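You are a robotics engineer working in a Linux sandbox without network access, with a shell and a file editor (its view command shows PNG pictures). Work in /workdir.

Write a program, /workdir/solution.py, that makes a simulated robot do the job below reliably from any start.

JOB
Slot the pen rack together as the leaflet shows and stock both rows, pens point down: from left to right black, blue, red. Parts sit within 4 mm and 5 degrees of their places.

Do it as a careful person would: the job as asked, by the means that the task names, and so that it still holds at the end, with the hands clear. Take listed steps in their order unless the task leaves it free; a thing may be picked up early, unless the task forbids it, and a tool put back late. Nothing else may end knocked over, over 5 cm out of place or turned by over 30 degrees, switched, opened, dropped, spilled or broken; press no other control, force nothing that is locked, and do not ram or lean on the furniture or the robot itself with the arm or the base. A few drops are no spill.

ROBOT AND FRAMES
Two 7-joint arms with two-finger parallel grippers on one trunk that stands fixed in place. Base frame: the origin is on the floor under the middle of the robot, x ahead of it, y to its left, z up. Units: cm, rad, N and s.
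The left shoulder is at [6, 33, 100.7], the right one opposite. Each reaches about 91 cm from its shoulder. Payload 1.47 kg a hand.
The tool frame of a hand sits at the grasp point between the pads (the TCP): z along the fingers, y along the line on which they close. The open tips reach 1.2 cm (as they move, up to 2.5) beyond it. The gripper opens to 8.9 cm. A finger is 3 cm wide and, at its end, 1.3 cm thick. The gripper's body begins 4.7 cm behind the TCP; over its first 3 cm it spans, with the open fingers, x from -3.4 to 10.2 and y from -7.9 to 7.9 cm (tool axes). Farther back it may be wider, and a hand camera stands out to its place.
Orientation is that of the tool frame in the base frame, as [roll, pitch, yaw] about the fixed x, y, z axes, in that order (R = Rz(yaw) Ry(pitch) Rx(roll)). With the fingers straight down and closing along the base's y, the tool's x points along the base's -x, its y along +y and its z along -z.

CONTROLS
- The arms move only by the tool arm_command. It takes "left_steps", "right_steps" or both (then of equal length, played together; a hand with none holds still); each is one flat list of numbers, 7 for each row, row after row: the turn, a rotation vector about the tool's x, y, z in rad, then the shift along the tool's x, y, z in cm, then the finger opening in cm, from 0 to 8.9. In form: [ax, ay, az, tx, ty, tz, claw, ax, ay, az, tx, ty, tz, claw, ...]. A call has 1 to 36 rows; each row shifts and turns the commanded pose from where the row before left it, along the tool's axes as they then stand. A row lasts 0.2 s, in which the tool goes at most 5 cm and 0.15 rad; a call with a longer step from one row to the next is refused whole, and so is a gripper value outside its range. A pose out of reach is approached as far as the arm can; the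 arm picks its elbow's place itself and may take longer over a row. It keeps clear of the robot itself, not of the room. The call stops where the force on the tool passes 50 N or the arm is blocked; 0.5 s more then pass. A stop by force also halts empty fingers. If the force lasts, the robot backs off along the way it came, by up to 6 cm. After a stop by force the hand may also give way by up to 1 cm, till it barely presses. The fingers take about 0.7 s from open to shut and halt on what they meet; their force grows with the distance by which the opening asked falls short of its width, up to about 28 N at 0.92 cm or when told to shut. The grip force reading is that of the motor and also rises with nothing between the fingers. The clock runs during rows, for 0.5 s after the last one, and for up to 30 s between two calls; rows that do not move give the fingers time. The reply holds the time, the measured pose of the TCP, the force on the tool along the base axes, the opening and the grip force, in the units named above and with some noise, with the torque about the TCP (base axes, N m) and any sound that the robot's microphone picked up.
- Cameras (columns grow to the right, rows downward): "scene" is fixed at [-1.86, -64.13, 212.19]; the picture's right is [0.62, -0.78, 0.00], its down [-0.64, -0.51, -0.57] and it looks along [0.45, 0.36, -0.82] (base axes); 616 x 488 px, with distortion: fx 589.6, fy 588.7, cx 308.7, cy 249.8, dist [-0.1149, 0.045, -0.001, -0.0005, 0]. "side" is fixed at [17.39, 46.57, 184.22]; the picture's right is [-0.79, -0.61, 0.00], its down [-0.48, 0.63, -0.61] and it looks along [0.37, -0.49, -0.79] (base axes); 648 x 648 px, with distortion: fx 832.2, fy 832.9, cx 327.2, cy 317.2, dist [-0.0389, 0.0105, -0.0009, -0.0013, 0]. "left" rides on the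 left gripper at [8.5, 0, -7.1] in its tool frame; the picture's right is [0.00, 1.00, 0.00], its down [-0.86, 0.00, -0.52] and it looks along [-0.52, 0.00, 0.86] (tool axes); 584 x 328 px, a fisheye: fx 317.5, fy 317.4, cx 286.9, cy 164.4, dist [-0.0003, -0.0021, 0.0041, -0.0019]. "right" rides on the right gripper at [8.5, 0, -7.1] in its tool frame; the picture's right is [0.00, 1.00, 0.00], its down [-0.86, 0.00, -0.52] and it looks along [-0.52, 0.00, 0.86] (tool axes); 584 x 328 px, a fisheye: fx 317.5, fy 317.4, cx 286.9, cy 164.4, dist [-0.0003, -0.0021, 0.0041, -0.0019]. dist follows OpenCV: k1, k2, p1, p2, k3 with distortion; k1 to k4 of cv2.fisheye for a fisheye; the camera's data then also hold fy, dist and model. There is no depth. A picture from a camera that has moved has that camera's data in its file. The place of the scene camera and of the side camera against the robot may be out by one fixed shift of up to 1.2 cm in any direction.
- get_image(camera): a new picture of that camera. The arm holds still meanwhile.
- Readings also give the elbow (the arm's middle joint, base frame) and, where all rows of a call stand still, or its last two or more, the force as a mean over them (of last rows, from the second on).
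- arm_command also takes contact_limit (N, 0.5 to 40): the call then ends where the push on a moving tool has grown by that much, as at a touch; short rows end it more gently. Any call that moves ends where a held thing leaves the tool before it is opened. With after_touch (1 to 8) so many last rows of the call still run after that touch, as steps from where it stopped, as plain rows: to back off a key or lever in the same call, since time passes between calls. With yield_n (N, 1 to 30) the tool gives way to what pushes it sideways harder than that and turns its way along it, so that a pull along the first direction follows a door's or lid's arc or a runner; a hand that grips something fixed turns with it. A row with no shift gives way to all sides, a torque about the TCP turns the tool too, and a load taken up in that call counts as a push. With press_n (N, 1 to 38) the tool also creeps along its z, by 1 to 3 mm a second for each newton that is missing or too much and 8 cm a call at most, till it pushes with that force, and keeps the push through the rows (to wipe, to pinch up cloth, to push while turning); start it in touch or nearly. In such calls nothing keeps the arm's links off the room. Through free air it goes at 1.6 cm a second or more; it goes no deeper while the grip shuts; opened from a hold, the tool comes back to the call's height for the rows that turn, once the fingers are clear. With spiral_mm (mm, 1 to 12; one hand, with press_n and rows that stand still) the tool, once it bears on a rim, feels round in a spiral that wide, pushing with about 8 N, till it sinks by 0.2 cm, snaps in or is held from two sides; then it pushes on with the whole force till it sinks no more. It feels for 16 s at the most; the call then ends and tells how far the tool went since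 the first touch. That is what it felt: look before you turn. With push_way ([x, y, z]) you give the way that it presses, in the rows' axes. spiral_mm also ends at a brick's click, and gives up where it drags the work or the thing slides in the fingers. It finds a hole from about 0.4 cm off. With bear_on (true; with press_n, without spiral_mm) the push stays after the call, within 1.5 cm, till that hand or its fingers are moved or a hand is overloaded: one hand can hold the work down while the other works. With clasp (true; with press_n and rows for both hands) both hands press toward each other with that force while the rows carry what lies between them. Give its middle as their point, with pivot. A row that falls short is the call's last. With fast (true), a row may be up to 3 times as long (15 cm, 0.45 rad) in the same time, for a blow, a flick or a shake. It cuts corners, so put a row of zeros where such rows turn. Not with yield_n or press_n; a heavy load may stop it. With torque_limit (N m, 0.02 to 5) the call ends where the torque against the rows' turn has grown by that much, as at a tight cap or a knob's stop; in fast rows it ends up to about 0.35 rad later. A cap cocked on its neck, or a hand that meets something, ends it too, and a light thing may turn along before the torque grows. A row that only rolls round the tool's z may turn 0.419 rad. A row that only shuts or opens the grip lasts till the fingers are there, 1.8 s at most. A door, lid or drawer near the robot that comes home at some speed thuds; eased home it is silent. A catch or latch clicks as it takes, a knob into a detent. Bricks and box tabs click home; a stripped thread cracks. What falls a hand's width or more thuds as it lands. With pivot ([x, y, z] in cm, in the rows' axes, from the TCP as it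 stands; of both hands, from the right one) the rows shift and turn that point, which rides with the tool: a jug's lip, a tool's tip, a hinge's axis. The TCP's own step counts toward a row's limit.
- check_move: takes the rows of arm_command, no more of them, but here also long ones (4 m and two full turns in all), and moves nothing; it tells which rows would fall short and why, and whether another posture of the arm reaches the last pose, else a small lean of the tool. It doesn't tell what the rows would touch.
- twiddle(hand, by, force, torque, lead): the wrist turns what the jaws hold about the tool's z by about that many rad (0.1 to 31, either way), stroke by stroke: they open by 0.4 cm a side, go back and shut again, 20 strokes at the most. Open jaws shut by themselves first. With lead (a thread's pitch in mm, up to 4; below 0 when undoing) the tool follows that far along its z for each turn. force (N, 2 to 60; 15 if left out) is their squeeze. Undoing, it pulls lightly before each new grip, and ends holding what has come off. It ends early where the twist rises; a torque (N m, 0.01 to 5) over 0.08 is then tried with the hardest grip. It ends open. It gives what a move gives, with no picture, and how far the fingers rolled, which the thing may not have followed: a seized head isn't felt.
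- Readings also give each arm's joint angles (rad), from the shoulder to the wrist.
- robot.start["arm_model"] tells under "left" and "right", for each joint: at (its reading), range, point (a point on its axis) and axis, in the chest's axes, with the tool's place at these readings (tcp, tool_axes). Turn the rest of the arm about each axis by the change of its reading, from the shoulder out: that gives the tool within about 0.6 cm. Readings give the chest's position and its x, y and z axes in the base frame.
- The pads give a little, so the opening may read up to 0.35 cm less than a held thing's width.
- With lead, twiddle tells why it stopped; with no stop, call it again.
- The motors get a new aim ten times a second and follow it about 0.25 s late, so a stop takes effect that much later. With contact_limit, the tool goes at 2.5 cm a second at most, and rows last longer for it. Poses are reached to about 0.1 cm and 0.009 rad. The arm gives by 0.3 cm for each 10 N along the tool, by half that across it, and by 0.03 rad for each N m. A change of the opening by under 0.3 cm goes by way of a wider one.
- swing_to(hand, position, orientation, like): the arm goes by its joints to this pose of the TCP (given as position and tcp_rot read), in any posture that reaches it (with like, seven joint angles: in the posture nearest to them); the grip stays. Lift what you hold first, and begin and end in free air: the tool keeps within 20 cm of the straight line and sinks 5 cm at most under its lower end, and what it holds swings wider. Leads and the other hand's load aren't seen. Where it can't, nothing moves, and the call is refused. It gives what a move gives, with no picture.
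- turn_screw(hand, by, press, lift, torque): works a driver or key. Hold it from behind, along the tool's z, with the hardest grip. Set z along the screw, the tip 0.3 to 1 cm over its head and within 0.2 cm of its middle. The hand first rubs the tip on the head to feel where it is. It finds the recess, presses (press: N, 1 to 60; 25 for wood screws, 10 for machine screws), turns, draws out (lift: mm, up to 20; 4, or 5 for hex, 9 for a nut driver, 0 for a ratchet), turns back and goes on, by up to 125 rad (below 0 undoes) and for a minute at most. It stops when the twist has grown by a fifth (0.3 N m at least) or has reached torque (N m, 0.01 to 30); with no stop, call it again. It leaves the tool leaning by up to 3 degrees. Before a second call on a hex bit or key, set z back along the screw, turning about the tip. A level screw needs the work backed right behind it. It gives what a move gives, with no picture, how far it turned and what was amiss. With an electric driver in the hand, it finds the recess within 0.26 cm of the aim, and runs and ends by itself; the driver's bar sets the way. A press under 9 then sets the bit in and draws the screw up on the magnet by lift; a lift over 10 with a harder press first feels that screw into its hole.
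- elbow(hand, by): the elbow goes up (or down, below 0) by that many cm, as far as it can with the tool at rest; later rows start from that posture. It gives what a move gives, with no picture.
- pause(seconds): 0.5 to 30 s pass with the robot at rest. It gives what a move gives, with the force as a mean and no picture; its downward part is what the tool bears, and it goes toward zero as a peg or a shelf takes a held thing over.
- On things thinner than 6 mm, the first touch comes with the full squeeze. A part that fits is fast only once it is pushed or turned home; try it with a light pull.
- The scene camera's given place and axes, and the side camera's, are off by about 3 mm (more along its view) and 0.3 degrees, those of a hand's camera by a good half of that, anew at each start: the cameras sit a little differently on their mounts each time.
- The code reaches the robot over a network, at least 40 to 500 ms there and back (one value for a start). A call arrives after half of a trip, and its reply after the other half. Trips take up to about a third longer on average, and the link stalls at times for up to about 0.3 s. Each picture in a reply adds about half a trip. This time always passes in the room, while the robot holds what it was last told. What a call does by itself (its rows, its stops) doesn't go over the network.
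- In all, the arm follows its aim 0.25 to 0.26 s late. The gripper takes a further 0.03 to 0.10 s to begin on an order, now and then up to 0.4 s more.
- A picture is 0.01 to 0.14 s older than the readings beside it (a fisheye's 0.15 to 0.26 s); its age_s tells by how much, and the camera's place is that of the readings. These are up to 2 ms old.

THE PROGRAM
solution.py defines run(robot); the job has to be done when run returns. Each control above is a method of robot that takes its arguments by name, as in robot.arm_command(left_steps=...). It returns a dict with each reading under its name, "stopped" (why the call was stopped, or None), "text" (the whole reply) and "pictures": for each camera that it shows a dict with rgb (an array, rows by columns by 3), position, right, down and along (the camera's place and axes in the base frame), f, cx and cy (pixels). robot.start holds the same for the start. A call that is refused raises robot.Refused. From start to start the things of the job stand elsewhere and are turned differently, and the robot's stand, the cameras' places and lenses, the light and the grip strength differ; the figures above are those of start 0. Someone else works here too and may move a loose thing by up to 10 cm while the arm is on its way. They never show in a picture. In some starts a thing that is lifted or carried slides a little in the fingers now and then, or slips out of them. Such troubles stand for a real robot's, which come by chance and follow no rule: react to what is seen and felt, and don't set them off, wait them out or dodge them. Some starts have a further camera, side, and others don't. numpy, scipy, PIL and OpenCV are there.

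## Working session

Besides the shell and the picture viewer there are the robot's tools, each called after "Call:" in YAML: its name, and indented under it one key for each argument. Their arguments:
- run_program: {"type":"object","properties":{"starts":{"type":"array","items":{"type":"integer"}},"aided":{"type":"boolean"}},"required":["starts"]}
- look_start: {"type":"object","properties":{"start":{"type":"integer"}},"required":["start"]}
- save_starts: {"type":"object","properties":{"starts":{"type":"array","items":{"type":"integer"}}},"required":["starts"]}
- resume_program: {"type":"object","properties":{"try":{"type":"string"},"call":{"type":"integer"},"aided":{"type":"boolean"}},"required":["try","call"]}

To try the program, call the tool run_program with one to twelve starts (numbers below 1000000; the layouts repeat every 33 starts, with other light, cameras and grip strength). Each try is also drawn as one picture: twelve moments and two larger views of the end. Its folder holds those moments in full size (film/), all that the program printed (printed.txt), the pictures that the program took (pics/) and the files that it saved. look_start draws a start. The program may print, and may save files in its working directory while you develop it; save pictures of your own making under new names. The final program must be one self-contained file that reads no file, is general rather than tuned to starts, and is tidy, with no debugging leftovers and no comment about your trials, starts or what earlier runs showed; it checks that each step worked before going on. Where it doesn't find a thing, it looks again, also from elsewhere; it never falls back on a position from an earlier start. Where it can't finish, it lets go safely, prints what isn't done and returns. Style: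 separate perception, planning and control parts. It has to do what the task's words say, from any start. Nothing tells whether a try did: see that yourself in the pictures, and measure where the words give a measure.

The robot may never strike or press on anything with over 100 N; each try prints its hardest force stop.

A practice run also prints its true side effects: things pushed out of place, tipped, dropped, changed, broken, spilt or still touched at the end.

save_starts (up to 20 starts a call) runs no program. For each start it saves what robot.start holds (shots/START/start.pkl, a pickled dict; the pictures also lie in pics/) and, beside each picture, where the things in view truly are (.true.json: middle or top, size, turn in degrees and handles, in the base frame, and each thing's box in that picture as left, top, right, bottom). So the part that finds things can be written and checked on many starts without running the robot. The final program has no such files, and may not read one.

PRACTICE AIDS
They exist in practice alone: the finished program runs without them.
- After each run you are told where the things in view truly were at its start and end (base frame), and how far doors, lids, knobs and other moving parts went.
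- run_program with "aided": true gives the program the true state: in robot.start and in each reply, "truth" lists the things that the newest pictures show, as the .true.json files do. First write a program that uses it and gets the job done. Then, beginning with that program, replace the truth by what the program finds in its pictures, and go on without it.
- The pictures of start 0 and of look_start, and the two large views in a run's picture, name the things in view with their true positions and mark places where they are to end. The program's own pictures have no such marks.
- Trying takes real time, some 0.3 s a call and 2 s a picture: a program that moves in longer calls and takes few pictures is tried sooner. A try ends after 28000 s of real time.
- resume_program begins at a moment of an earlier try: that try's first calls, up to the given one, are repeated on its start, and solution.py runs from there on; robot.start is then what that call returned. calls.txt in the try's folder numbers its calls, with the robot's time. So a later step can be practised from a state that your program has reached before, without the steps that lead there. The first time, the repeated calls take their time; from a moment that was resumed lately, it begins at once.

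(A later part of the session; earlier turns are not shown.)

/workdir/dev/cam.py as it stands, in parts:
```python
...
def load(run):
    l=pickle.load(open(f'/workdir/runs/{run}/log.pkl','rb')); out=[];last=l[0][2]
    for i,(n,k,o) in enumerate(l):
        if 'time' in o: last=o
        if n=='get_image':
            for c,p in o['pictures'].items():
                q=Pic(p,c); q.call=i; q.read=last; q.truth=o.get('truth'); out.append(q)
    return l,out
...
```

```bash
cd /workdir && cat dev/pics.py; python3 - <<'E'
import pickle,numpy as np,cv2
ims=[]
for r,c in (('035_start154',(197,201)),('035_start124',(168,172)),('035_start148',(177,181))):
    L=pickle.load(open(f'runs/{r}/log.pkl','rb'))
    ims.append(np.hstack([np.asarray(list(L[i][2]['pictures'].values())[0]['rgb'],np.uint8)[...,::-1] for i in c]))
cv2.imwrite('v/b.png',np.vstack(ims))
E
cat src/30_vision.py
```

```text
"""pics.py RUN CALL...: the pictures of these calls (or the next ones) on one sheet v/a.png"""
import pickle,cv2,numpy as np,sys
l=pickle.load(open(f'/workdir/runs/{sys.argv[1]}/log.pkl','rb')); ims=[]
for c in map(int,sys.argv[2:]):
    while l[c][0]!='get_image': c+=1
    im=np.ascontiguousarray(list(l[c][2]['pictures'].values())[0]['rgb'][...,::-1]); im=cv2.resize(im,(584,328)); cv2.putText(im,f'{c} {l[c][1]["camera"]}',(4,16),0,.55,(0,255,255),2); ims.append(im)
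n=3 if len(ims)>4 else 2
ims+=[0*ims[0]]*(-len(ims)%n)
cv2.imwrite('/workdir/v/a.png',np.vstack([np.hstack(ims[i:i+n]) for i in range(0,len(ims),n)]))
# ======================================================================
# Perception: pictures and model fitting
# ======================================================================

LABELS = {"table": 0, "white": 1, "wood": 2}
PIXEL_NOISE = 0.5                            # of one edge sample, allowing for errors that neighbours share
FAINTEST = 6.0                               # the weakest change of colour across a pixel that counts as an edge
SHAPE_NOISE = 0.02                           # how far a real edge may lie from that of its shape
MOUNT_SPREAD = np.array([0.2, 0.2, 0.3, 0.003, 0.003, 0.003])


def camera_pose(picture):
    return squared(pose(np.column_stack([picture["right"], picture["down"], picture["along"]]), picture["position"]))


class Camera:
    """A lens, and how the camera has been found to sit against its given pose."""

    def __init__(self, picture):
        self.focal = np.array([picture["f"], picture.get("fy", picture["f"])])
        self.centre = np.array([picture["cx"], picture["cy"]])
        self.size = np.array(np.shape(picture["rgb"])[1::-1])
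        self.fisheye = picture.get("model") == "fisheye"
        self.dist = np.concatenate([np.ravel(picture.get("dist", [])), np.zeros(5)])
        self.error, self.gains = np.eye(4), None

    def develop(self, rgb):
        """A picture smoothed, and scaled so that the brightest things in the camera's first one are white."""
        image = cv2.GaussianBlur(np.asarray(rgb, np.float32), (0, 0), 0.6)
        if self.gains is None:
            darkest = image.min(2)
            self.gains = 200 / image[darkest >= np.percentile(darkest, 98)].mean(0)
        return image * self.gains

    def project(self, local):
        x, y, z, k = local[..., 0], local[..., 1], local[..., 2], self.dist
        if self.fisheye:
            radius = np.hypot(x, y) + 1e-12
            angle = np.minimum(np.arctan2(radius, z), 1.4)
            a2 = angle * angle
            scale = angle * (1 + a2 * (k[0] + a2 * (k[1] + a2 * (k[2] + a2 * k[3])))) / radius
            u, v = x * scale, y * scale
        else:
            x, y = x / np.maximum(z, 1e-3), y / np.maximum(z, 1e-3)
            r2 = np.minimum(x * x + y * y, 1.0)
            scale = 1 + r2 * (k[0] + r2 * (k[1] + r2 * k[4]))
            u = x * scale + 2 * k[2] * x * y + k[3] * (r2 + 2 * x * x)
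            v = y * scale + k[2] * (r2 + 2 * y * y) + 2 * k[3] * x * y
        return np.stack([u, v], -1) * self.focal + self.centre

    def rays(self):
        """The direction in which each pixel looks."""
        pixels = np.stack(np.meshgrid(*map(np.arange, self.size)), -1)
        spread = (pixels - self.centre) / self.focal
        for _ in range(3):
            angle = np.linalg.norm(spread, axis=2, keepdims=True)
            rays = np.dstack([spread * np.sinc(angle / math.pi), np.cos(angle)])
            spread += (pixels - self.project(rays)) / self.focal
        return rays


class View:
    """A camera at one place, the robot's parts that block its sight, the picture if one was taken, and a part that it cannot measure."""

    def __init__(self, camera, given, blocked, rgb=None, blind_to=None):
        self.camera, self.given, self.blocked, self.blind_to = camera, given, blocked, blind_to
        self.image = None if rgb is None else camera.develop(rgb)

    @property
    def pose(self):
        return self.given @ self.camera.error

    def project(self, points):
        frame = self.pose
        return self.camera.project((points - frame[:3, 3]) @ frame[:3, :3])

    def sees(self, points, others):
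        """Which points lie in the picture with nothing before them."""
        pixels = self.project(points)
        result = ((pixels >= 4) & (pixels <= self.camera.size - 5)).all(-1)
        result[result] = ~Boxes.joined([others, self.blocked]).hides(points[result], self.pose[:3, 3])
        return result

    def colours(self, pixels):
        """Colours at pixel positions given in an array of shape (n, m, 2)."""
        return cv2.remap(self.image, pixels.astype(np.float32), None, cv2.INTER_LINEAR, borderMode=cv2.BORDER_REPLICATE)


def label(colours):
    """How much each colour looks like the green table, a white part or wood, from 0 to 1."""
    red, green, blue = np.moveaxis(np.log(colours + 4), -1, 0)
    greenish = np.clip((green - (red + blue) / 2 - 0.05) / 0.08, 0, 1)
    warm, cold = np.clip((red - blue - 0.25) / 0.2, 0, 1), np.clip((blue - red - 0.3) / 0.2, 0, 1)
    bright = np.clip((colours[..., 1] - 45) / 30, 0, 1)
    brown = np.clip((red - green - 0.04) / 0.08, 0, 1) * (red - blue > 0.12)
    wood = np.maximum(warm, brown) * (red - green < 0.75) * np.clip((colours[..., 0] - 25) / 20, 0, 1)
    return np.stack([greenish * (1 - warm) * (1 - cold), (1 - greenish) * (1 - warm) * (1 - cold) * bright, wood], -1)


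def tinted(colours, name):
    """Which colours pass for white or for one of the pens' colours."""
    if name == "white":
        return label(colours)[..., LABELS["white"]]
    red, green, blue = np.moveaxis(colours + 8, -1, 0)
    reddish, bluish = red > 1.75 * green, blue > 1.3 * np.maximum(red, green)
    return {"red": reddish, "blue": bluish & ~reddish, "black": (colours.max(-1) < 57) & ~reddish & ~bluish}[name]


class Outline:
    """The edge samples of a thing that one view can measure, and where the picture really has them.

    Samples that only just peep out from behind something else are left out.
    """

    def __init__(self, view, shape, frame, others, stride=1):
        self.view, self.colour, others = view, shape.colour, others.grown(0.12)
        eye = apply(inverse(frame), view.pose[:3, 3])
        points, along, inward, contour, across = (values[::stride] for values in shape.edges(eye))
        hiding = Boxes.joined([others, shape.boxes.placed(frame)]) if isinstance(shape, Shape) else others
        seen = view.sees(apply(frame, points), hiding)
        points, along, inward, contour, across = (values[seen] for values in (points, along, inward, contour, across))
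        pixels, ahead, within, beside = view.project(apply(frame, points + np.stack([0 * along, 0.1 * along, 0.1 * inward, across])))
        tangent = unit(ahead - pixels)
        normal = tangent[:, ::-1] * [1, -1]
        normal *= np.where(dot(within - pixels, normal) > 0, -1, 1)      # out of the thing
        width = abs(dot(beside - pixels, normal))[:, 0]
        blurred = (width > 0.6) & (width < 4)           # two edges too close to tell apart
        keep = (contour | ~blurred) & (np.linalg.norm(ahead - pixels, axis=1) > 0.25)
        self.points, self.pixels, self.tangent, self.normal = points[keep], pixels[keep], tangent[keep], normal[keep]
        zoom = view.camera.focal[0] / np.linalg.norm(eye - points, axis=1)
        self.weight = (np.where(blurred, 0.15, np.where(contour, 1.0, 0.6)) / (PIXEL_NOISE ** 2 + (SHAPE_NOISE * zoom) ** 2))[keep]
        self.leeway = np.maximum(np.where(blurred, 1.6, 0.9), 2.5 * SHAPE_NOISE * zoom)[keep]
        self.contour, self.found = contour[keep], np.ones(len(self.points), bool)

    def plausible(self, profile):
        """Along each sample's line of colours: where an edge would have the thing on its inner side."""
        if self.colour == "wood":
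            redness = np.log((profile[..., 0] + 4) / (profile[..., 1] + 4))
            inner, outer = redness[:, :-10], redness[:, 10:]
            return np.where(self.contour[:, None], (inner - outer > 0.08) & (inner > -0.08), np.minimum(inner, outer) > 0.05)
        table, white, wood = np.moveaxis(label(profile), -1, 0)
        own, foreign = (white, table + wood + (profile.max(2) < 30)) if self.colour == "white" else (1 - table, 0 * table)
        return ((own[:, 10:] - own[:, :-10]) * self.contour[:, None] < 0.4) & (foreign[:, :-10] < 0.9)

    def search(self, reach):
        """Move each sample to the best edge of its direction within reach pixels."""
        if not len(self.points):
            return self
        steps = np.arange(-reach - 1.5, reach + 1.51, 0.25)
        line = self.pixels[:, None] + steps[:, None] * self.normal[:, None]
        before, middle, after = (self.view.colours(line + k * self.tangent[:, None]) for k in (-1, 0, 1))
        profile = (before + middle + after) / 3
        strength = np.linalg.norm(profile[:, 6:-2] - profile[:, 2:-6], axis=2)
        crosswise = np.linalg.norm(after - before, axis=2)[:, 5:-5] / 2
        inner, steps = strength[:, 1:-1], steps[4:-4]
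        peak = (inner >= strength[:, 2:]) & (inner > strength[:, :-2]) & (inner > np.maximum(FAINTEST, 1.8 * crosswise))
        merit = np.where(peak & self.plausible(profile), np.sqrt(inner) * np.exp(-1.1 * (steps[1:-1] / reach) ** 2), 0)
        rough = steps[merit.argmax(1) + 1]
        mass = np.exp(-0.5 * (steps - rough[:, None]) ** 2) * strength ** 2
        fine = (mass * steps).sum(1) / np.maximum(mass.sum(1), 1e-9)
        self.pixels = self.pixels + (rough + np.clip(1.5 * (fine - rough), -0.4, 0.4))[:, None] * self.normal
        self.found = merit.max(1) > 0
        return self

    def linearise(self, frame):
        """World points, their misses in pixels across the edge, and how these change as the points shift."""
        world = apply(frame, self.points)
        pixels = self.view.project(world + np.vstack([np.zeros(3), 0.01 * np.eye(3)])[:, None])
        return world, dot(pixels[0] - self.pixels, self.normal)[:, 0], dot(pixels[1:] - pixels[0], self.normal)[..., 0].T / 0.01


class Group:
    """Shapes that move as one, each with its pose in the axes of the group, and boxes that ride along and only hide them."""

    def __init__(self, members, riders):
        self.members, self.riders = members, riders


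def outlines_of(view, shape, frame, others):
    """The outline of a shape, or the outlines of a group's members in the axes of the group."""
    if not isinstance(shape, Group):
        return [Outline(view, shape, frame, others)]
    filled, outlines = [member.boxes.placed(frame @ offset) for member, offset in shape.members] + [shape.riders.placed(frame)], []
    for index, (member, offset) in enumerate(shape.members):
        outlines.append(Outline(view, member, frame @ offset, Boxes.joined([others] + filled[:index] + filled[index + 1:])))
        outlines[-1].points = apply(offset, outlines[-1].points)
    return outlines


def twist_slopes(world, slopes, axes):
    """Slopes against a small motion of the points in the given axes."""
    local = slopes @ axes[:3, :3]
    return np.hstack([local, np.cross(apply(inverse(axes), world), local)])


def add_misses(information, pull, outline, misses, rows, scale):
    """Add an outline to the normal equations; samples that miss by more than the scale count less."""
    weights = outline.weight * outline.found / (1 + (misses / scale) ** 2)
    return information + rows.T @ (rows * weights[:, None]), pull + rows.T @ (weights * misses)


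class Fit:
    """The pose at which the edges of a shape, or of a group, best meet those in the pictures.

    The pose may leave the guess by about the spread: shifts in cm and turns in rad, in the given axes.
    """

    def __init__(self, shape, guess, views, spread, others=Boxes(), axes=None, reaches=(6, 3, 2), start=None):
        axes, state = guess if axes is None else axes, np.zeros(6) if start is None else start
        self.frame = axes @ as_frame(state) @ inverse(axes) @ guess
        for reach in reaches:
            self.outlines = [outline.search(reach) for view in views for outline in outlines_of(view, shape, self.frame, others)]
            for scale in (reach / 2, reach / 4, max(0.4, reach / 6)):
                equations, self.misses = (np.diag(spread ** -2.0), state / spread ** 2), []
                for outline in self.outlines:
                    world, misses, slopes = outline.linearise(self.frame)
                    equations = add_misses(*equations, outline, misses, twist_slopes(world, slopes, axes @ as_frame(state)), scale)
                    self.misses.append(misses)
                state = state - np.linalg.solve(*equations)
                self.frame = squared(axes @ as_frame(state) @ inverse(axes) @ guess)
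        met = [outline.found & (abs(misses) < outline.leeway) for outline, misses in zip(self.outlines, self.misses)]
        self.hits, self.count = sum(map(np.sum, met)), sum(map(len, met))
        self.support, self.evidence = self.hits / (self.count + 5.0), self.hits - 0.45 * self.count


def fit_mounts(shapes, guesses, views, spread, others):
    """Correct how the cameras sit on their mounts, along with the poses of some shapes that others may hide; returns these poses."""
    cameras, frames = list({view.camera: 0 for view in views}), guesses
    prior = np.concatenate([spread] * len(shapes) + [MOUNT_SPREAD] * len(cameras)) ** -2.0
    state = np.array([np.zeros(6)] * len(shapes) + [as_twist(camera.error) for camera in cameras])
    for reach in (6, 3, 2):
        outlines = [[Outline(view, *entry).search(reach) for view in views] for entry in zip(shapes, frames, others)]
        for scale in (reach / 2, reach / 4, max(0.4, reach / 6)):
            equations = np.diag(prior), prior * state.ravel()
            for index, frame in enumerate(frames):
                for outline in outlines[index]:
                    world, misses, slopes = outline.linearise(frame)
                    rows = np.zeros((len(world), *state.shape))
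                    rows[:, index] = twist_slopes(world, slopes, frame)
                    rows[:, len(shapes) + cameras.index(outline.view.camera)] = -twist_slopes(world, slopes, outline.view.pose)
                    equations = add_misses(*equations, outline, misses, rows.reshape(-1, state.size), scale)
            state = state - np.linalg.solve(*equations).reshape(state.shape)
            frames = [guess @ as_frame(twist) for guess, twist in zip(guesses, state)]
            for camera, twist in zip(cameras, state[len(shapes):]):
                camera.error = as_frame(twist)
    return frames


def best_of(fits):
    return max(fits, key=lambda fit: fit.evidence, default=None)


def search_fit(shape, guess, views, spread, others, axes=None, enough=0.8, first=None):
    """A fit from the guess or from a first offset to it; where that is poor, the best of those from around the guess."""
    best = Fit(shape, guess, views, spread, others, axes, start=first)
    loose = spread * (spread > [0.22, 0.22, 0.22, 0.025, 0.025, 0.025])
    for start in (sign * step for step in np.diag(loose) if step.any() for sign in (1, -1)):
        if best.support < enough:
            best = best_of([best, Fit(shape, guess, views, spread, others, axes, reaches=(9, 5, 3, 2), start=start)])
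    return best
```

View /workdir/v/b.png

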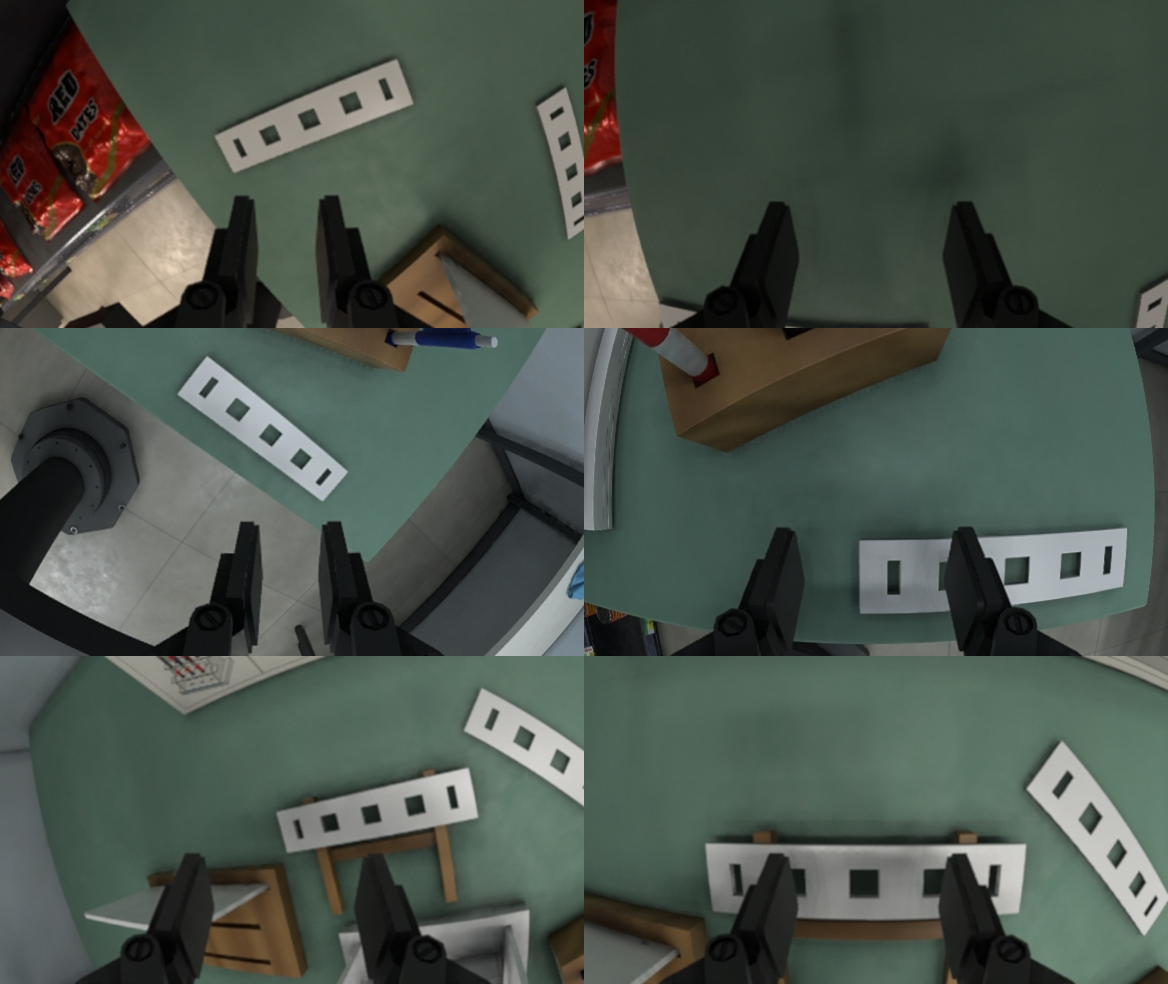

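```bash
cd /workdir; wc -l src/*; cat src/55_arms.py
```

```text
    26 src/00_head.py
   220 src/10_geometry.py
   247 src/20_shapes.py
   260 src/30_vision.py
   147 src/35_find.py
   183 src/36_strays.py
   380 src/38_scene.py
   128 src/40_body.py
   122 src/45_plan.py
   281 src/46_grasp.py
    95 src/47_order.py
   159 src/50_control.py
   219 src/55_arms.py
   250 src/57_handle.py
   111 src/60_job.py
  2828 total
# ======================================================================
# Control: getting about
# ======================================================================

class Arms:
    """Moves both hands among the things of the scene."""

    def __init__(self, robot, scene):
        self.scene, self.hands = scene, (Hand(robot, "left"), Hand(robot, "right"))
        self.hands[0].other, self.hands[1].other = self.hands[::-1]

    @property
    def loaded(self):
        """The hand that holds a part, or None."""
        return next((hand for hand in self.hands if hand.load is not None), None)

    def nearest(self, thing):
        return min(self.hands, key=lambda hand: np.linalg.norm(thing.middle - hand.shoulder))

    def obstacles(self, hand):
        return Boxes.joined([self.scene.obstacles(hand.load), hand.other.boxes().grown(hand.other.berth), hand.other.reserved])

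    def route(self, hand, goal):
        """A load stays low over the work place, away from the table's edges, and with room under it to slide."""
        obstacles, area = self.obstacles(hand), np.array([stand.middle for stand in self.scene.stands.values()])
        for sag, margins in ((SLIDE, (1.5, 0.8)), (SLIDE / 2, (0.8,)), (0, (0.8, TIGHT))) if hand.load else ():
            router, hanging = Router(hand.body(sag), hand.aim, goal, obstacles), hand.tool[2, 3] - hand.load.boxes.lowest
            with contextlib.suppress(Blocked):
                return router.improve(*router.search(margins, area), lambda points: self.scene.risk_at(points - hanging * Z))
            note('no route with sag', sag)
        return Router(hand.body(), hand.aim, goal, obstacles).search((3.0, 1.8, 0.8, TIGHT))[0]

    def elbow_warning(self, hand, poses):
        """After how many of the poses a sinking elbow will have brought the arm near the furniture or a thing, or None."""
        poses = np.array([hand.aim] + poses)
        elbows = hand.chain.elbows(hand.joints, poses)
        arm = Posture(hand.shoulder, poses, elbows[:, :3, 3] - hand.shoulder)
        shares = np.array([self.scene.furniture.gaps(elbows, ELBOW, cap=ELBOW_BERTH) / ELBOW_BERTH,
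                           self.scene.obstacles(hand.load).gaps(arm.frames, arm.halves, cap=BERTH).min(1) / BERTH])
        warnings = np.flatnonzero((shares < shares[:, :1] - 0.05).any(0) & (abs(elbows[:, 2, 2]) > 0.3))
        return warnings[0] if len(warnings) else None

    def travel(self, hand, goal):
        """Take a hand by a free route to a goal; on the way it stops to lift its elbow where that is needed."""
        route = self.route(hand, goal)
        if not hand.can_pass(route):
            raise Blocked(f"the {hand.name} arm cannot follow its route")
        poses = hand.through(route, 4.5 if hand.load is None else 2.5)
        while poses:
            count = self.elbow_warning(hand, poses)
            hand.glide(poses[:count])
            poses = poses[count or len(poses):]
            if count:
                note('ELBOW', hand.name, count, len(poses), hand.elbow, hand.joints, hand.tool[:3, 3])
                hand.lift_elbow()
                note('lifted', hand.elbow, hand.joints, hand.tool[:3, 3])
        hand.trim(0.7)
        note(hand.name[0], 'travel', len(route), rpy(hand.tool), 'q', hand.joints)

    def above(self, hand, tool, most=SLIDE + 0.8):
        """The pose as far over a tool pose, up to a limit, as the hand can go straight."""
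        steps = np.array([moved(tool, up * Z) for up in np.linspace(0, most, 7)])
        room = hand.body().assess(steps, self.obstacles(hand), 0.3)[0]
        return steps[max(0, np.cumprod(room > min(room[0] - 0.15, 0.3)).sum() - 1)]

    def park(self, hand, yielding=True):
        """Take a hand home, and its elbow to the top; if the other arm is in the way, that goes first."""
        try:
            if gap_between(hand.aim, hand.home)[0] > 1.0:
                self.travel(hand, hand.home)
        except Blocked:
            if not yielding:
                raise
            self.park(hand.other, False)
            self.travel(hand, hand.home)
        if abs(hand.joints[2]) > 0.3 and hand.load is None:
            hand.swing(hand.home)
            note('swung', hand.joints)

    def wake(self, hand):
        """Bring a hand from wherever it starts to above the table."""
        hand.opening = WIDE_OPEN
        above = moved(hand.aim, max(0, 111 - hand.aim[2, 3]) * Z)
        hand.go(above, pose(above[:3, :3], (50, hand.side * 30, 111)), step=4.5)
        hand.swing(hand_pose((63, hand.side * 19, 108), 0, 25))

    def withdraw(self, hand):
        """After trouble, take a hand gently straight up until it is clear; if it is still hemmed in, it feels its way out."""
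        if hand.load is None and hand.opening == 0:
            hand.grip(hand.gap + 0.3)
        steps = np.array([moved(hand.aim, up * Z) for up in np.arange(0, 9, 0.5)])
        room = hand.body().assess(steps, self.obstacles(hand), 0.1)[0]
        target = steps[np.minimum(room, 1.0).argmax()]
        if gap_between(hand.aim, target)[0] > 0.1:
            hand.feel(target, limit=8.0, step=0.3)
        if hand.load is None:
            with contextlib.suppress(Blocked):
                corners, margin = Router(hand.body(), hand.aim, hand.home, self.obstacles(hand)).search((TIGHT, 0.0, -BRUSH))
                if margin < TIGHT:
                    note('HEMMED', hand.name, margin, rpy(corners[0]))
                    hand.feel(corners[0], limit=8.0, step=0.4)


# ======================================================================
# Control: looking
# ======================================================================

SUSPECT, FOUND = 0.35, 0.55                  # the support that a missing part must have before a close look, and after it
MOST_SEARCHES = 3                            # in vain, for one kind of part


class Eyes:
    """Takes the hands' cameras to where they tell most, and keeps the scene up to date."""

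    def __init__(self, arms):
        self.arms, self.scene, self.hands = arms, arms.scene, arms.hands
        self.acquainted, self.sought_in_vain = False, []

    def overview(self, thorough):
        """Pictures of the whole work place, each time from a little elsewhere; a loaded hand joins in only to be thorough."""
        views = []
        for hand in self.hands:
            if hand.load is not None and not thorough:
                views.append(hand.look())
                continue
            for x, y, azimuth, tilt in ((63, 19, 0, 25), (68, 31, -25, 48)):
                offset = RANDOM.uniform((-3, -1, 0), (1, 3, 3)) * (hand.pictures > 1) + 3 * Z * (hand.load is not None)
                with contextlib.suppress(Blocked):
                    self.arms.travel(hand, hand_pose(((x, y, 108) + offset) * [1, hand.side, 1], hand.side * azimuth, tilt))
                    if hand.load is None and hand.opening < WIDE_OPEN:
                        hand.grip(WIDE_OPEN)
                views.append(hand.look())
        return views

    def inspect(self, hand, things, count=1, known=(), with_mount=False, lowest=91.0, unlike=()):
        """Pictures from where the hand's camera adds most to what the known views tell about the things, away from some other views."""
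        targets, views = {thing: Boxes.joined([self.scene.boxes(thing), hand.other.boxes()]) for thing in things}, []
        for _ in range(count):
            obstacles = self.arms.obstacles(hand)
            options = plan_viewpoints(hand.body(), hand.camera, hand.aim, targets, [*known, *views], obstacles, with_mount, lowest)
            for option in [tool for tool in options if all(gap_between(tool @ CAMERA, view.pose)[0] > 8.0 for view in unlike)][:12]:
                with contextlib.suppress(Blocked):
                    self.arms.travel(hand, option)
                    break
                note('blocked', rpy(option))
            views.append(hand.look())
        return views

    def look_around(self, hands, things, count=2, known=(), **options):
        """Pictures of things by each of some hands in turn, with the other one out of the way."""
        views = []
        for hand in hands:
            self.arms.park(hand.other)
            views += self.inspect(hand, things, count, [*known, *views], **options)
        return views

    def survey(self, thorough):
        """Find out anew how everything stands."""
        views = self.overview(thorough)
        self.scene.survey(views)
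        if not self.acquainted:
            self.get_acquainted(views)
        if self.arms.loaded is None:
            self.verify(self.scene.carried_by(self.scene.base), views)
            self.scene.strike_off([part for part in self.scene.loose() if self.scene.missing(*part.kind) < 0])      # of a wrong colour
            for kind in dict.fromkeys(seat.kind for seat in SEATS):
                while self.scene.missing(*kind) > 0 and self.sought_in_vain.count(kind) < MOST_SEARCHES:
                    if not self.search(kind, views):
                        self.sought_in_vain.append(kind)
                        break

    def get_acquainted(self, views):
        """Find the parts where they are laid out, and how the cameras sit."""
        stores = [self.scene.stands[HOLDER], self.scene.stands[PEN_BLOCK]]
        self.scene.find_plates(views)
        for stand in stores:
            self.scene.take_stock(stand, views)
        close = [view for hand in self.hands for view in self.look_around([hand], [self.scene.base], 3, with_mount=True)]
        self.scene.calibrate(views + close)
        for stand in stores:
            closer = views + self.look_around([self.arms.nearest(stand)], self.scene.carried_by(stand) or [stand], 2, views)
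            self.scene.take_stock(stand, closer)
            self.scene.confirm(stand, closer)
        self.acquainted = True

    def search(self, kind, overview):
        """Look for a missing part from ever more places; a find counts once it has had a close look."""
        fallen = let_fall(kind[0], self.scene.last_known(*kind), self.scene.boxes())
        places, looked_at, close = [Thing(kind[0], fallen, astray=True), *self.scene.stands.values()], [], []
        for _ in range(9):
            views = overview + close[-6:]
            part, support = self.scene.seek(*kind, views, [thing for thing in looked_at[-2:] if thing.astray])
            distances = [np.linalg.norm(part.middle - thing.middle) for thing in looked_at if part is not None and thing.astray]
            if support > FOUND and min(distances[-2:], default=np.inf) < 3.0:
                self.scene.enter(part, views)
                return True
            if support > FOUND or (support > SUSPECT and min(distances, default=np.inf) > 1.0):
                places.insert(0, part)
            if not places:
                break
            looked_at.append(places.pop(0))
            hands = self.hands if looked_at[-1] is self.scene.base else [self.arms.nearest(looked_at[-1])]
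            close += self.look_around(hands, looked_at[-1:], 2, views, lowest=94.0)
        return False

    def verify(self, parts, views):
        """Whether parts sit in the rack, from the top down. One that fails a closer look too is struck off, unless it bears others."""
        amiss = []
        for part in sorted(parts, key=lambda part: -SEATS.index(part.seat)):
            if self.scene.is_home(part, views) or self.scene.bears(part):
                continue
            closer = self.look_around(self.hands, [part], lowest=94.0)
            if self.scene.measure_rack(closer) and not self.scene.is_home(part, closer):
                amiss.append(part.seat)
                part.dislodge()
                self.scene.strike_off([part])
        return amiss
```

```bash
cd /workdir; cat src/57_handle.py
```

```text
# ======================================================================
# Control: taking, passing and putting down
# ======================================================================

class Handling:
    """Grips parts and lets go of them."""

    def __init__(self, eyes):
        self.eyes, self.arms, self.scene = eyes, eyes.arms, eyes.scene

    def reach_for(self, transfer, known=()):
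        """Bring the open fingers before a part, looking on the way; returns how far off they stand."""
        hand, part = transfer.hand, transfer.part
        views = [*known, *self.eyes.inspect(hand, [part], 1 if part.on_table or part.carrier else 2, known)]
        self.scene.confirm_loose(part, views)
        hand.grip(transfer.grasp.opening)
        far = RISE[part.shape] + 1.5 * (part.shape is SIDE and part.carrier is not None)
        self.arms.travel(hand, moved(transfer.tool, far * transfer.approach))
        self.scene.confirm_loose(part, views + [hand.look()])
        return far

    def close_on(self, transfer, far):
        """Feel the way in and shut the fingers; if they don't get the part, they go back out."""
        hand, grasp, goal, approach = transfer.hand, transfer.grasp, transfer.tool, transfer.approach
        fine = grasp.opening - grasp.width < 0.8
        hand.settle(moved(goal, (0.8 if fine else far) * approach), rounds=3 if fine else 1)
        touched = hand.feel(moved(goal, 0.5 * approach), step=0.45) if grasp.deeper and not fine else False
        touched = touched or hand.feel(moved(goal, -grasp.deeper * approach), step=0.1 if fine or grasp.deeper else 0.45)
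        note('at', tw(inverse(goal) @ hand.tool), touched)
        inside = (hand.tool - goal)[:3, 3] @ approach < (0.25 if fine or grasp.deeper else 0.5)
        if inside and touched and grasp.deeper:           # the tips reach further as they close
            hand.go(moved(hand.aim, (0.15 + max(0.0, fingertip(grasp.width) - fingertip(grasp.opening))) * approach), step=0.2)
        if inside:
            hand.grip(0.0)
            note('gripped', hand.gap, hand.force, tw(inverse(goal) @ hand.tool))
            if abs(hand.gap - grasp.width) <= 0.3:
                return
            hand.grip(grasp.opening)
        hand.feel(moved(goal, far * approach), limit=8.0, step=0.3)
        raise Trouble(f"the fingers {'did not close on' if inside else 'met something on the way to'} the {transfer.part.name}")

    def grip(self, transfer, known=()):
        """Get a part between the fingers; a grasp that fails is less likely to be chosen again."""
        note('pick', transfer.part.name, transfer.hand.name, round(transfer.rating, 2), rpy(transfer.grasp.tool), transfer.grasp.width, transfer.grasp.regular, transfer.lift)
        try:
            self.close_on(transfer, self.reach_for(transfer, known))
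        except Trouble:
            transfer.hand.failures.append(transfer.tool)
            raise

    def pick(self, transfer):
        """Take a part from where it stands or lies."""
        hand, part, astray = transfer.hand, transfer.part, transfer.part.astray
        self.arms.park(hand.other)
        if abs(hand.joints[2]) > 0.6:
            self.arms.park(hand)
        self.grip(transfer)
        lifted = moved(hand.aim, RISE[part.shape] * transfer.approach if transfer.lift is None else transfer.lift)
        hand.take_hold(part, transfer.grasp, transfer.frame)
        if astray and hand.feel(lifted, limit=10.0, step=0.3):
            hand.failures.append(hand.tool)
            self.release(hand)
            raise Trouble(f"the {part.name} does not come free")
        hand.go(lifted, self.arms.above(hand, lifted), step=0.8)
        if part.shape is not PEN:
            self.scene.measure(part, [hand.look()])

    def release(self, hand):
        """Open the fingers and take them back the way they came."""
        grasp, part = hand.load.grasp, hand.let_go()
        way = part.frame[:3, :3] @ grasp.approach
        hand.grip(grasp.opening)
        hand.go(moved(hand.aim, 0.8 * way), step=0.2)
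        hand.go(moved(hand.aim, (2.0 if part.shape is PLATE else 4.0) * way), step=1.0)

    def hand_over(self, giver, goals, drop):
        """Pass the held part to the other hand, with a view to its goals."""
        taker, part, old = giver.other, giver.load, giver.load.grasp
        self.arms.park(taker)
        tool, transfer = plan_handover(giver, goals, drop, self.scene.obstacles(part), self.scene.risk_at)
        note('HANDOVER', part.name, giver.name, rpy(tool))
        self.arms.travel(giver, tool)
        giver.berth = taker.berth = 0.3
        try:
            self.grip(transfer, [giver.look()])
            way, frame = part.frame[:3, :3] @ old.approach, transfer.frame
            taker.take_hold(giver.let_go(), transfer.grasp, frame)
            taker.errand = giver.errand
            giver.grip(old.opening)
            giver.go(moved(giver.aim, 0.8 * way), step=0.2)
            giver.go(moved(giver.aim, (RISE[part.shape] - 0.8) * way), step=0.8)
            self.arms.park(giver)
        finally:
            giver.berth = taker.berth = BERTH
        if part.shape is not PEN:
            self.scene.measure(part, [taker.look()])

    def lay_down(self, hand, goal):
        """Put the held plate level on the table."""
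        plate = hand.load
        self.arms.travel(hand, self.arms.above(hand, hand.tool_for(moved(goal, RISE[PLATE] * Z))))
        self.scene.confirm(plate, [hand.look()])
        hand.feel(hand.tool_for(moved(goal, 0.7 * Z)), step=0.45)
        hand.feel(hand.tool_for(moved(goal, -0.3 * Z)), step=0.12)
        note('laid', rpy(plate.frame))
        if plate.frame[2, 3] - goal[2, 3] > 0.4:
            raise Trouble("the plate met something on its way to the table")
        plate.frame = upright(plate.frame, TABLE_Z + SHEET / 2)
        self.release(hand)
        plate.astray = False
        self.scene.confirm(plate, [hand.look()], needed=False)

    def square_up(self):
        """Push the header's edge with a fingertip till the leaning rack stands straight."""
        home, side = self.scene.home(HEADER_SEAT), np.sign(self.scene.shear)
        hand, tool = plan_nudge(self.arms.hands, home, side, self.scene.obstacles(self.scene.part_in(HEADER_SEAT)))
        beside, near, goal = (moved(tool, far * side * home[:3, 1]) for far in (RISE[HEADER], 1.2, 0.08))
        note('SQUARE', hand.name, self.scene.shear, rpy(tool))
        for each in (hand.other, hand):
            self.arms.park(each)
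        hand.grip(0.0)
        self.arms.travel(hand, beside)
        hand.settle(near, rounds=3)
        hand.feel(goal, limit=2.0, step=0.1)
        hand.go(beside, step=0.5)

    def set_aside(self, hand):
        """Lower whatever a hand holds till it touches the table, and let go of it."""
        self.arms.park(hand.other)
        tool = plan_rest(hand, self.scene.bare_places(), self.scene.obstacles(hand.load))
        self.arms.travel(hand, moved(tool, 3.0 * Z))
        hand.feel(moved(tool, -1.0 * Z), step=0.2)
        self.release(hand)


# ======================================================================
# Control: putting a part in
# ======================================================================

# Where to try in turn against an opening as seen, in cm along the base's x and y; a pen has more play than a flat part.
PROBES = [(0, 0), (0, 0), (0, 0.05), (0, -0.05), (0.06, 0), (0, 0.1), (0, -0.1), (-0.06, 0), (0, 0.15), (0, -0.15),
          (0.12, 0.04), (-0.12, -0.04), (0, 0.2), (0, -0.2)]
PEN_PROBES = [(0, 0), (0, 0), (0.18, 0), (-0.18, 0), (0, 0.18), (0, -0.18), (0.2, 0.2), (-0.2, -0.2), (0.2, -0.2), (-0.2, 0.2),
              (0.36, 0), (-0.36, 0), (0, 0.36), (0, -0.36)]
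PUSHES, PEN_PUSHES = (3.0, 5.0, 8.0, 12.0), (2.5, 2.5, 4.0)      # the forces with which to push home in turn
REPOSE = shift(0.05, -0.05) @ spin(unit(X + Y), 1.1)             # a pen that is left leaning into a corner of its hole tips least
POISED, CAUGHT, ENGAGED = -0.27, 0.35, 0.6   # depths of an end that is just over its opening, just in it and safely in it


class Insertion:
    """One hand lowers its part from over a seat into it while the other looks on.

    The ends go in one after the other, the nearer one first, which tilts the wrist toward the shoulder.
    """

    def __init__(self, eyes, hand, seat):
        self.eyes, self.scene, self.hand, self.part, self.seat, self.seen_from = eyes, eyes.scene, hand, hand.load, seat, []
        self.place = aligned(seat.shape, seat.frame, inverse(self.scene.base.frame) @ self.part.frame)
        self.order = np.argsort(np.linalg.norm(self.scene.mouths(seat) - hand.shoulder, axis=1))
        self.ends = apply(inverse(self.place) @ seat.frame, seat.ends)[self.order]
        self.probes, self.pushes = (PEN_PROBES, PEN_PUSHES) if seat.shape is PEN else (PROBES, PUSHES)

    @property
    def home(self):
        return self.scene.base.frame @ self.place

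    @property
    def mouths(self):
        return self.scene.mouths(self.seat)[self.order]

    @property
    def depths(self):
        """How far each end is in its opening."""
        return (self.mouths - apply(self.part.frame, self.ends))[:, 2]

    def watch(self, stay, move, needed=False):
        """Measure the part and the rack with both cameras; the free one looks from where it is, from a new place, or both.

        If they don't show, it tries from elsewhere.
        """
        rack = [self.scene.part_in(guide) for guide in self.seat.guides if guide] or [self.scene.base]
        for stay, move in ((stay, move), (False, True), (False, True)):
            views = [hand.look() for hand in [self.hand] + [self.hand.other] * stay]
            if move:
                views += self.eyes.inspect(self.hand.other, [self.part] + rack, 1, views, lowest=82.0, unlike=self.seen_from[-3:])
                self.seen_from.append(views[-1])
            if self.scene.measure_rack(views) and self.scene.measure(self.part, views) in (True, needed or None):
                return
        raise Trouble(f"the {self.part.name} and the rack do not show as they should")

    def peck(self, depths, lead, probe):
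        """Try to get the leading end into its opening; returns whether it went in untouched."""
        hand, seat, targets, order = self.hand, self.seat, self.mouths, np.arange(len(self.ends))
        inward = (0.4, -0.04)[lead] * (seat.shape is SIDE) * unit(targets[-1] - targets[0])      # short of the groove's end
        targets[lead:] += self.scene.base.frame[:3, :2] @ self.probes[probe] + inward
        start = np.where(order < lead, np.minimum(depths, ENGAGED), max(seat.entry - seat.clear, min(depths[lead], 0)) + POISED)
        start = start + (order > lead) * (POISED - ENGAGED)
        finish = np.where(order > lead, POISED, ENGAGED)
        above, inside = (hand.tool_for(line_up(self.home, self.ends, targets - np.outer(each, Z), lead)) for each in (start, finish))
        if probe:
            hand.trim(0.25)
        hand.settle(*[moved(hand.aim, 0.15 * Z)] * (probe > 0), above, rounds=1 if probe or lead else 3)
        touched = hand.feel(inside, limit=2.0, step=0.25 if seat.shape is PEN else 0.07)
        note('peck', lead, probe, (apply(self.part.frame, self.ends) - self.mouths).dot(self.scene.base.frame[:3, :3]).ravel(), hand.force)
        return not touched

    def push_home(self, limit):
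        hand, seat = self.hand, self.scene.home(self.seat)
        home = seat @ REPOSE @ inverse(seat) @ self.home if self.seat.shape is PEN else self.home
        if self.part.frame[2, 3] - home[2, 3] > 0.6:
            hand.feel(hand.tool_for(moved(home, 0.4 * Z)), limit=limit, step=0.3 if self.seat.shape is PEN else 0.15)
        hand.feel(hand.tool_for(moved(home, -0.4 * Z)), limit=limit, step=0.1)
        note('home', limit, tw(inverse(home) @ self.part.frame), hand.force)

    def lower(self):
        """Look before each move, unless a pen has just found its hole, and end when the part has been pushed home."""
        probes, pushes, sure, pen = [0] * len(self.ends), 0, False, self.seat.shape is PEN
        for attempt in range(30):
            if not sure:
                self.watch(stay=pen or attempt % 7 < 6, move=pen or attempt % 7 == 6)      # a pen shows only to the free hand
            depths, sure = self.depths, False
            lead = int((depths < CAUGHT).argmax())
            note('depths', depths)
            if depths.min() > self.seat.entry - 0.3 and pushes:
                return
            if depths.min() >= CAUGHT and pushes < len(self.pushes):
                self.push_home(self.pushes[pushes])
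                pushes += 1
                if pen and self.depths[0] > self.seat.entry - 0.75 * POCKET_DEPTH:
                    return                   # its point is in the pocket, and too little of it shows for another look
            elif depths.min() < CAUGHT and probes[lead] < len(self.probes):
                sure = self.peck(depths, lead, probes[lead]) and pen
                probes[lead] += 1
            else:
                break
        raise Trouble(f"the {self.seat.name} does not go in")

    def carry_out(self):
        """The way down is kept free while the other hand finds a place to look from."""
        hand = self.hand
        hand.reserved = hand.boxes(0.5).swept((self.home - self.part.frame)[2, 3] * Z).grown(0.5)
        try:
            self.watch(stay=False, move=True, needed=True)
            hover = hand.tool_for(moved(self.home, self.seat.hover * Z))
            hand.go(moved(hover, max(0.0, hand.aim[2, 3] - hover[2, 3]) * Z), hover, step=1.0)
            self.lower()
        finally:
            hand.reserved = Boxes()
```

```bash
cd /workdir; cat src/60_job.py
```

```text
# ======================================================================
# The job
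# ======================================================================

PATIENCE = 7                                 # setbacks in a row, with no further part in place, before giving up
MOST_PASSES = 4                              # of a part between the hands in one go
MOST_NUDGES = 4                              # to set a leaning rack straight


class Job:
    def __init__(self, robot):
        self.scene = Scene()
        self.arms = Arms(robot, self.scene)
        self.eyes, self.planner = Eyes(self.arms), Planner(self.scene, self.arms.hands)
        self.handling = Handling(self.eyes)
        self.setbacks = self.most_seated = self.nudges = 0

    def fetch(self):
        transfer, seat = self.planner.next_transfer()
        transfer.hand.errand = seat
        self.handling.pick(transfer)

    def deliver(self, regrasp=False):
        """Take the held part to where it should go; it changes hands till one has a grasp that will do."""
        for passes in range(MOST_PASSES + 1):
            hand = self.arms.loaded
            part, seat = hand.load, hand.errand
            goals, costs, drop = self.planner.destination(part, seat)
            suitable = part.grasp.regular and (passes or not regrasp)
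            goal = self.planner.goal_for(hand, goals, costs, drop) if suitable else None
            if goal is not None:
                self.arms.park(hand.other)
                return self.handling.lay_down(hand, goal) if seat is None else self.fill(hand, seat, goal)
            if passes < MOST_PASSES:
                self.handling.hand_over(hand, goals, drop)
        raise Trouble(f"no hand gets a good grasp of the {part.name}")

    def fill(self, hand, seat, goal):
        """Put the held part into its seat, let go, and see that it sits."""
        part, tool = hand.load, hand.tool_for(goal)
        try:
            self.arms.travel(hand, self.arms.above(hand, moved(tool, seat.hover * Z)))
            Insertion(self.eyes, hand, seat).carry_out()
        except Trouble:
            hand.failures += [tool] * (hand.load is not None)
            raise
        self.handling.release(hand)
        part.lodge(self.scene.base, seat.frame, seat)
        note('SEATED', seat.name)
        self.check([part], [each.look() for each in self.arms.hands])
        seated = len(self.scene.carried_by(self.scene.base))
        if seated > self.most_seated:
            self.most_seated, self.setbacks, hand.failures, hand.other.failures = seated, 0, [], []

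    def check(self, parts, views):
        """See that the rack stands straight and that some parts sit in it."""
        self.scene.measure_rack(views)
        while self.scene.crooked and self.nudges < MOST_NUDGES:
            self.nudges += 1
            self.handling.square_up()
            views = self.eyes.look_around(self.arms.hands, [self.scene.top_plate, *parts])
            self.scene.measure_rack(views)
            note('SQUARED', self.scene.shear)
        for seat in self.eyes.verify(parts, views):
            raise Trouble(f"the {seat.name} does not sit in its place")

    def build(self):
        """Go on from the present state to the end, and look the rack over from both sides."""
        if self.arms.loaded is not None:
            self.deliver(regrasp=self.setbacks in (3, 5))
        while self.scene.open_seats():
            self.fetch()
            self.deliver()
        parts = self.scene.carried_by(self.scene.base)
        note('AUDIT')
        self.check(parts, self.eyes.look_around(self.arms.hands, parts))

    def finish(self):
        """Let go of whatever is held, take the hands away, and tell what isn't done."""
        for hand in sorted(self.arms.hands, key=lambda hand: hand.load is None):
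            with contextlib.suppress(Trouble, ValueError):
                self.arms.withdraw(hand)
                if hand.load is not None:
                    self.handling.set_aside(hand)
                self.arms.park(hand)
        parts = {seat: self.scene.part_in(seat) for seat in SEATS}
        undone = [seat.name for seat, part in parts.items() if part is None or not sits(seat.shape, part.frame, self.scene.home(seat))]
        print(f"Not in place: {', '.join(undone)}." if undone else "The rack is put together and stocked.")
        if self.scene.crooked:
            print("The rack leans to one side.")

    def work(self):
        for hand in self.arms.hands:
            with contextlib.suppress(Trouble):
                self.arms.wake(hand)
        while self.setbacks < PATIENCE:
            try:
                for hand in self.arms.hands:
                    self.arms.withdraw(hand)
                self.eyes.survey(thorough=self.setbacks > 1)
                self.build()
                break
            except (Trouble, ValueError) as trouble:      # the latter is a fit or a plan that breaks down
                note('TROUBLE', trouble)
                print(f"Trouble: {trouble}.")
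                self.setbacks += 1
        self.finish()


def run(robot):
    Job(robot).work()
```

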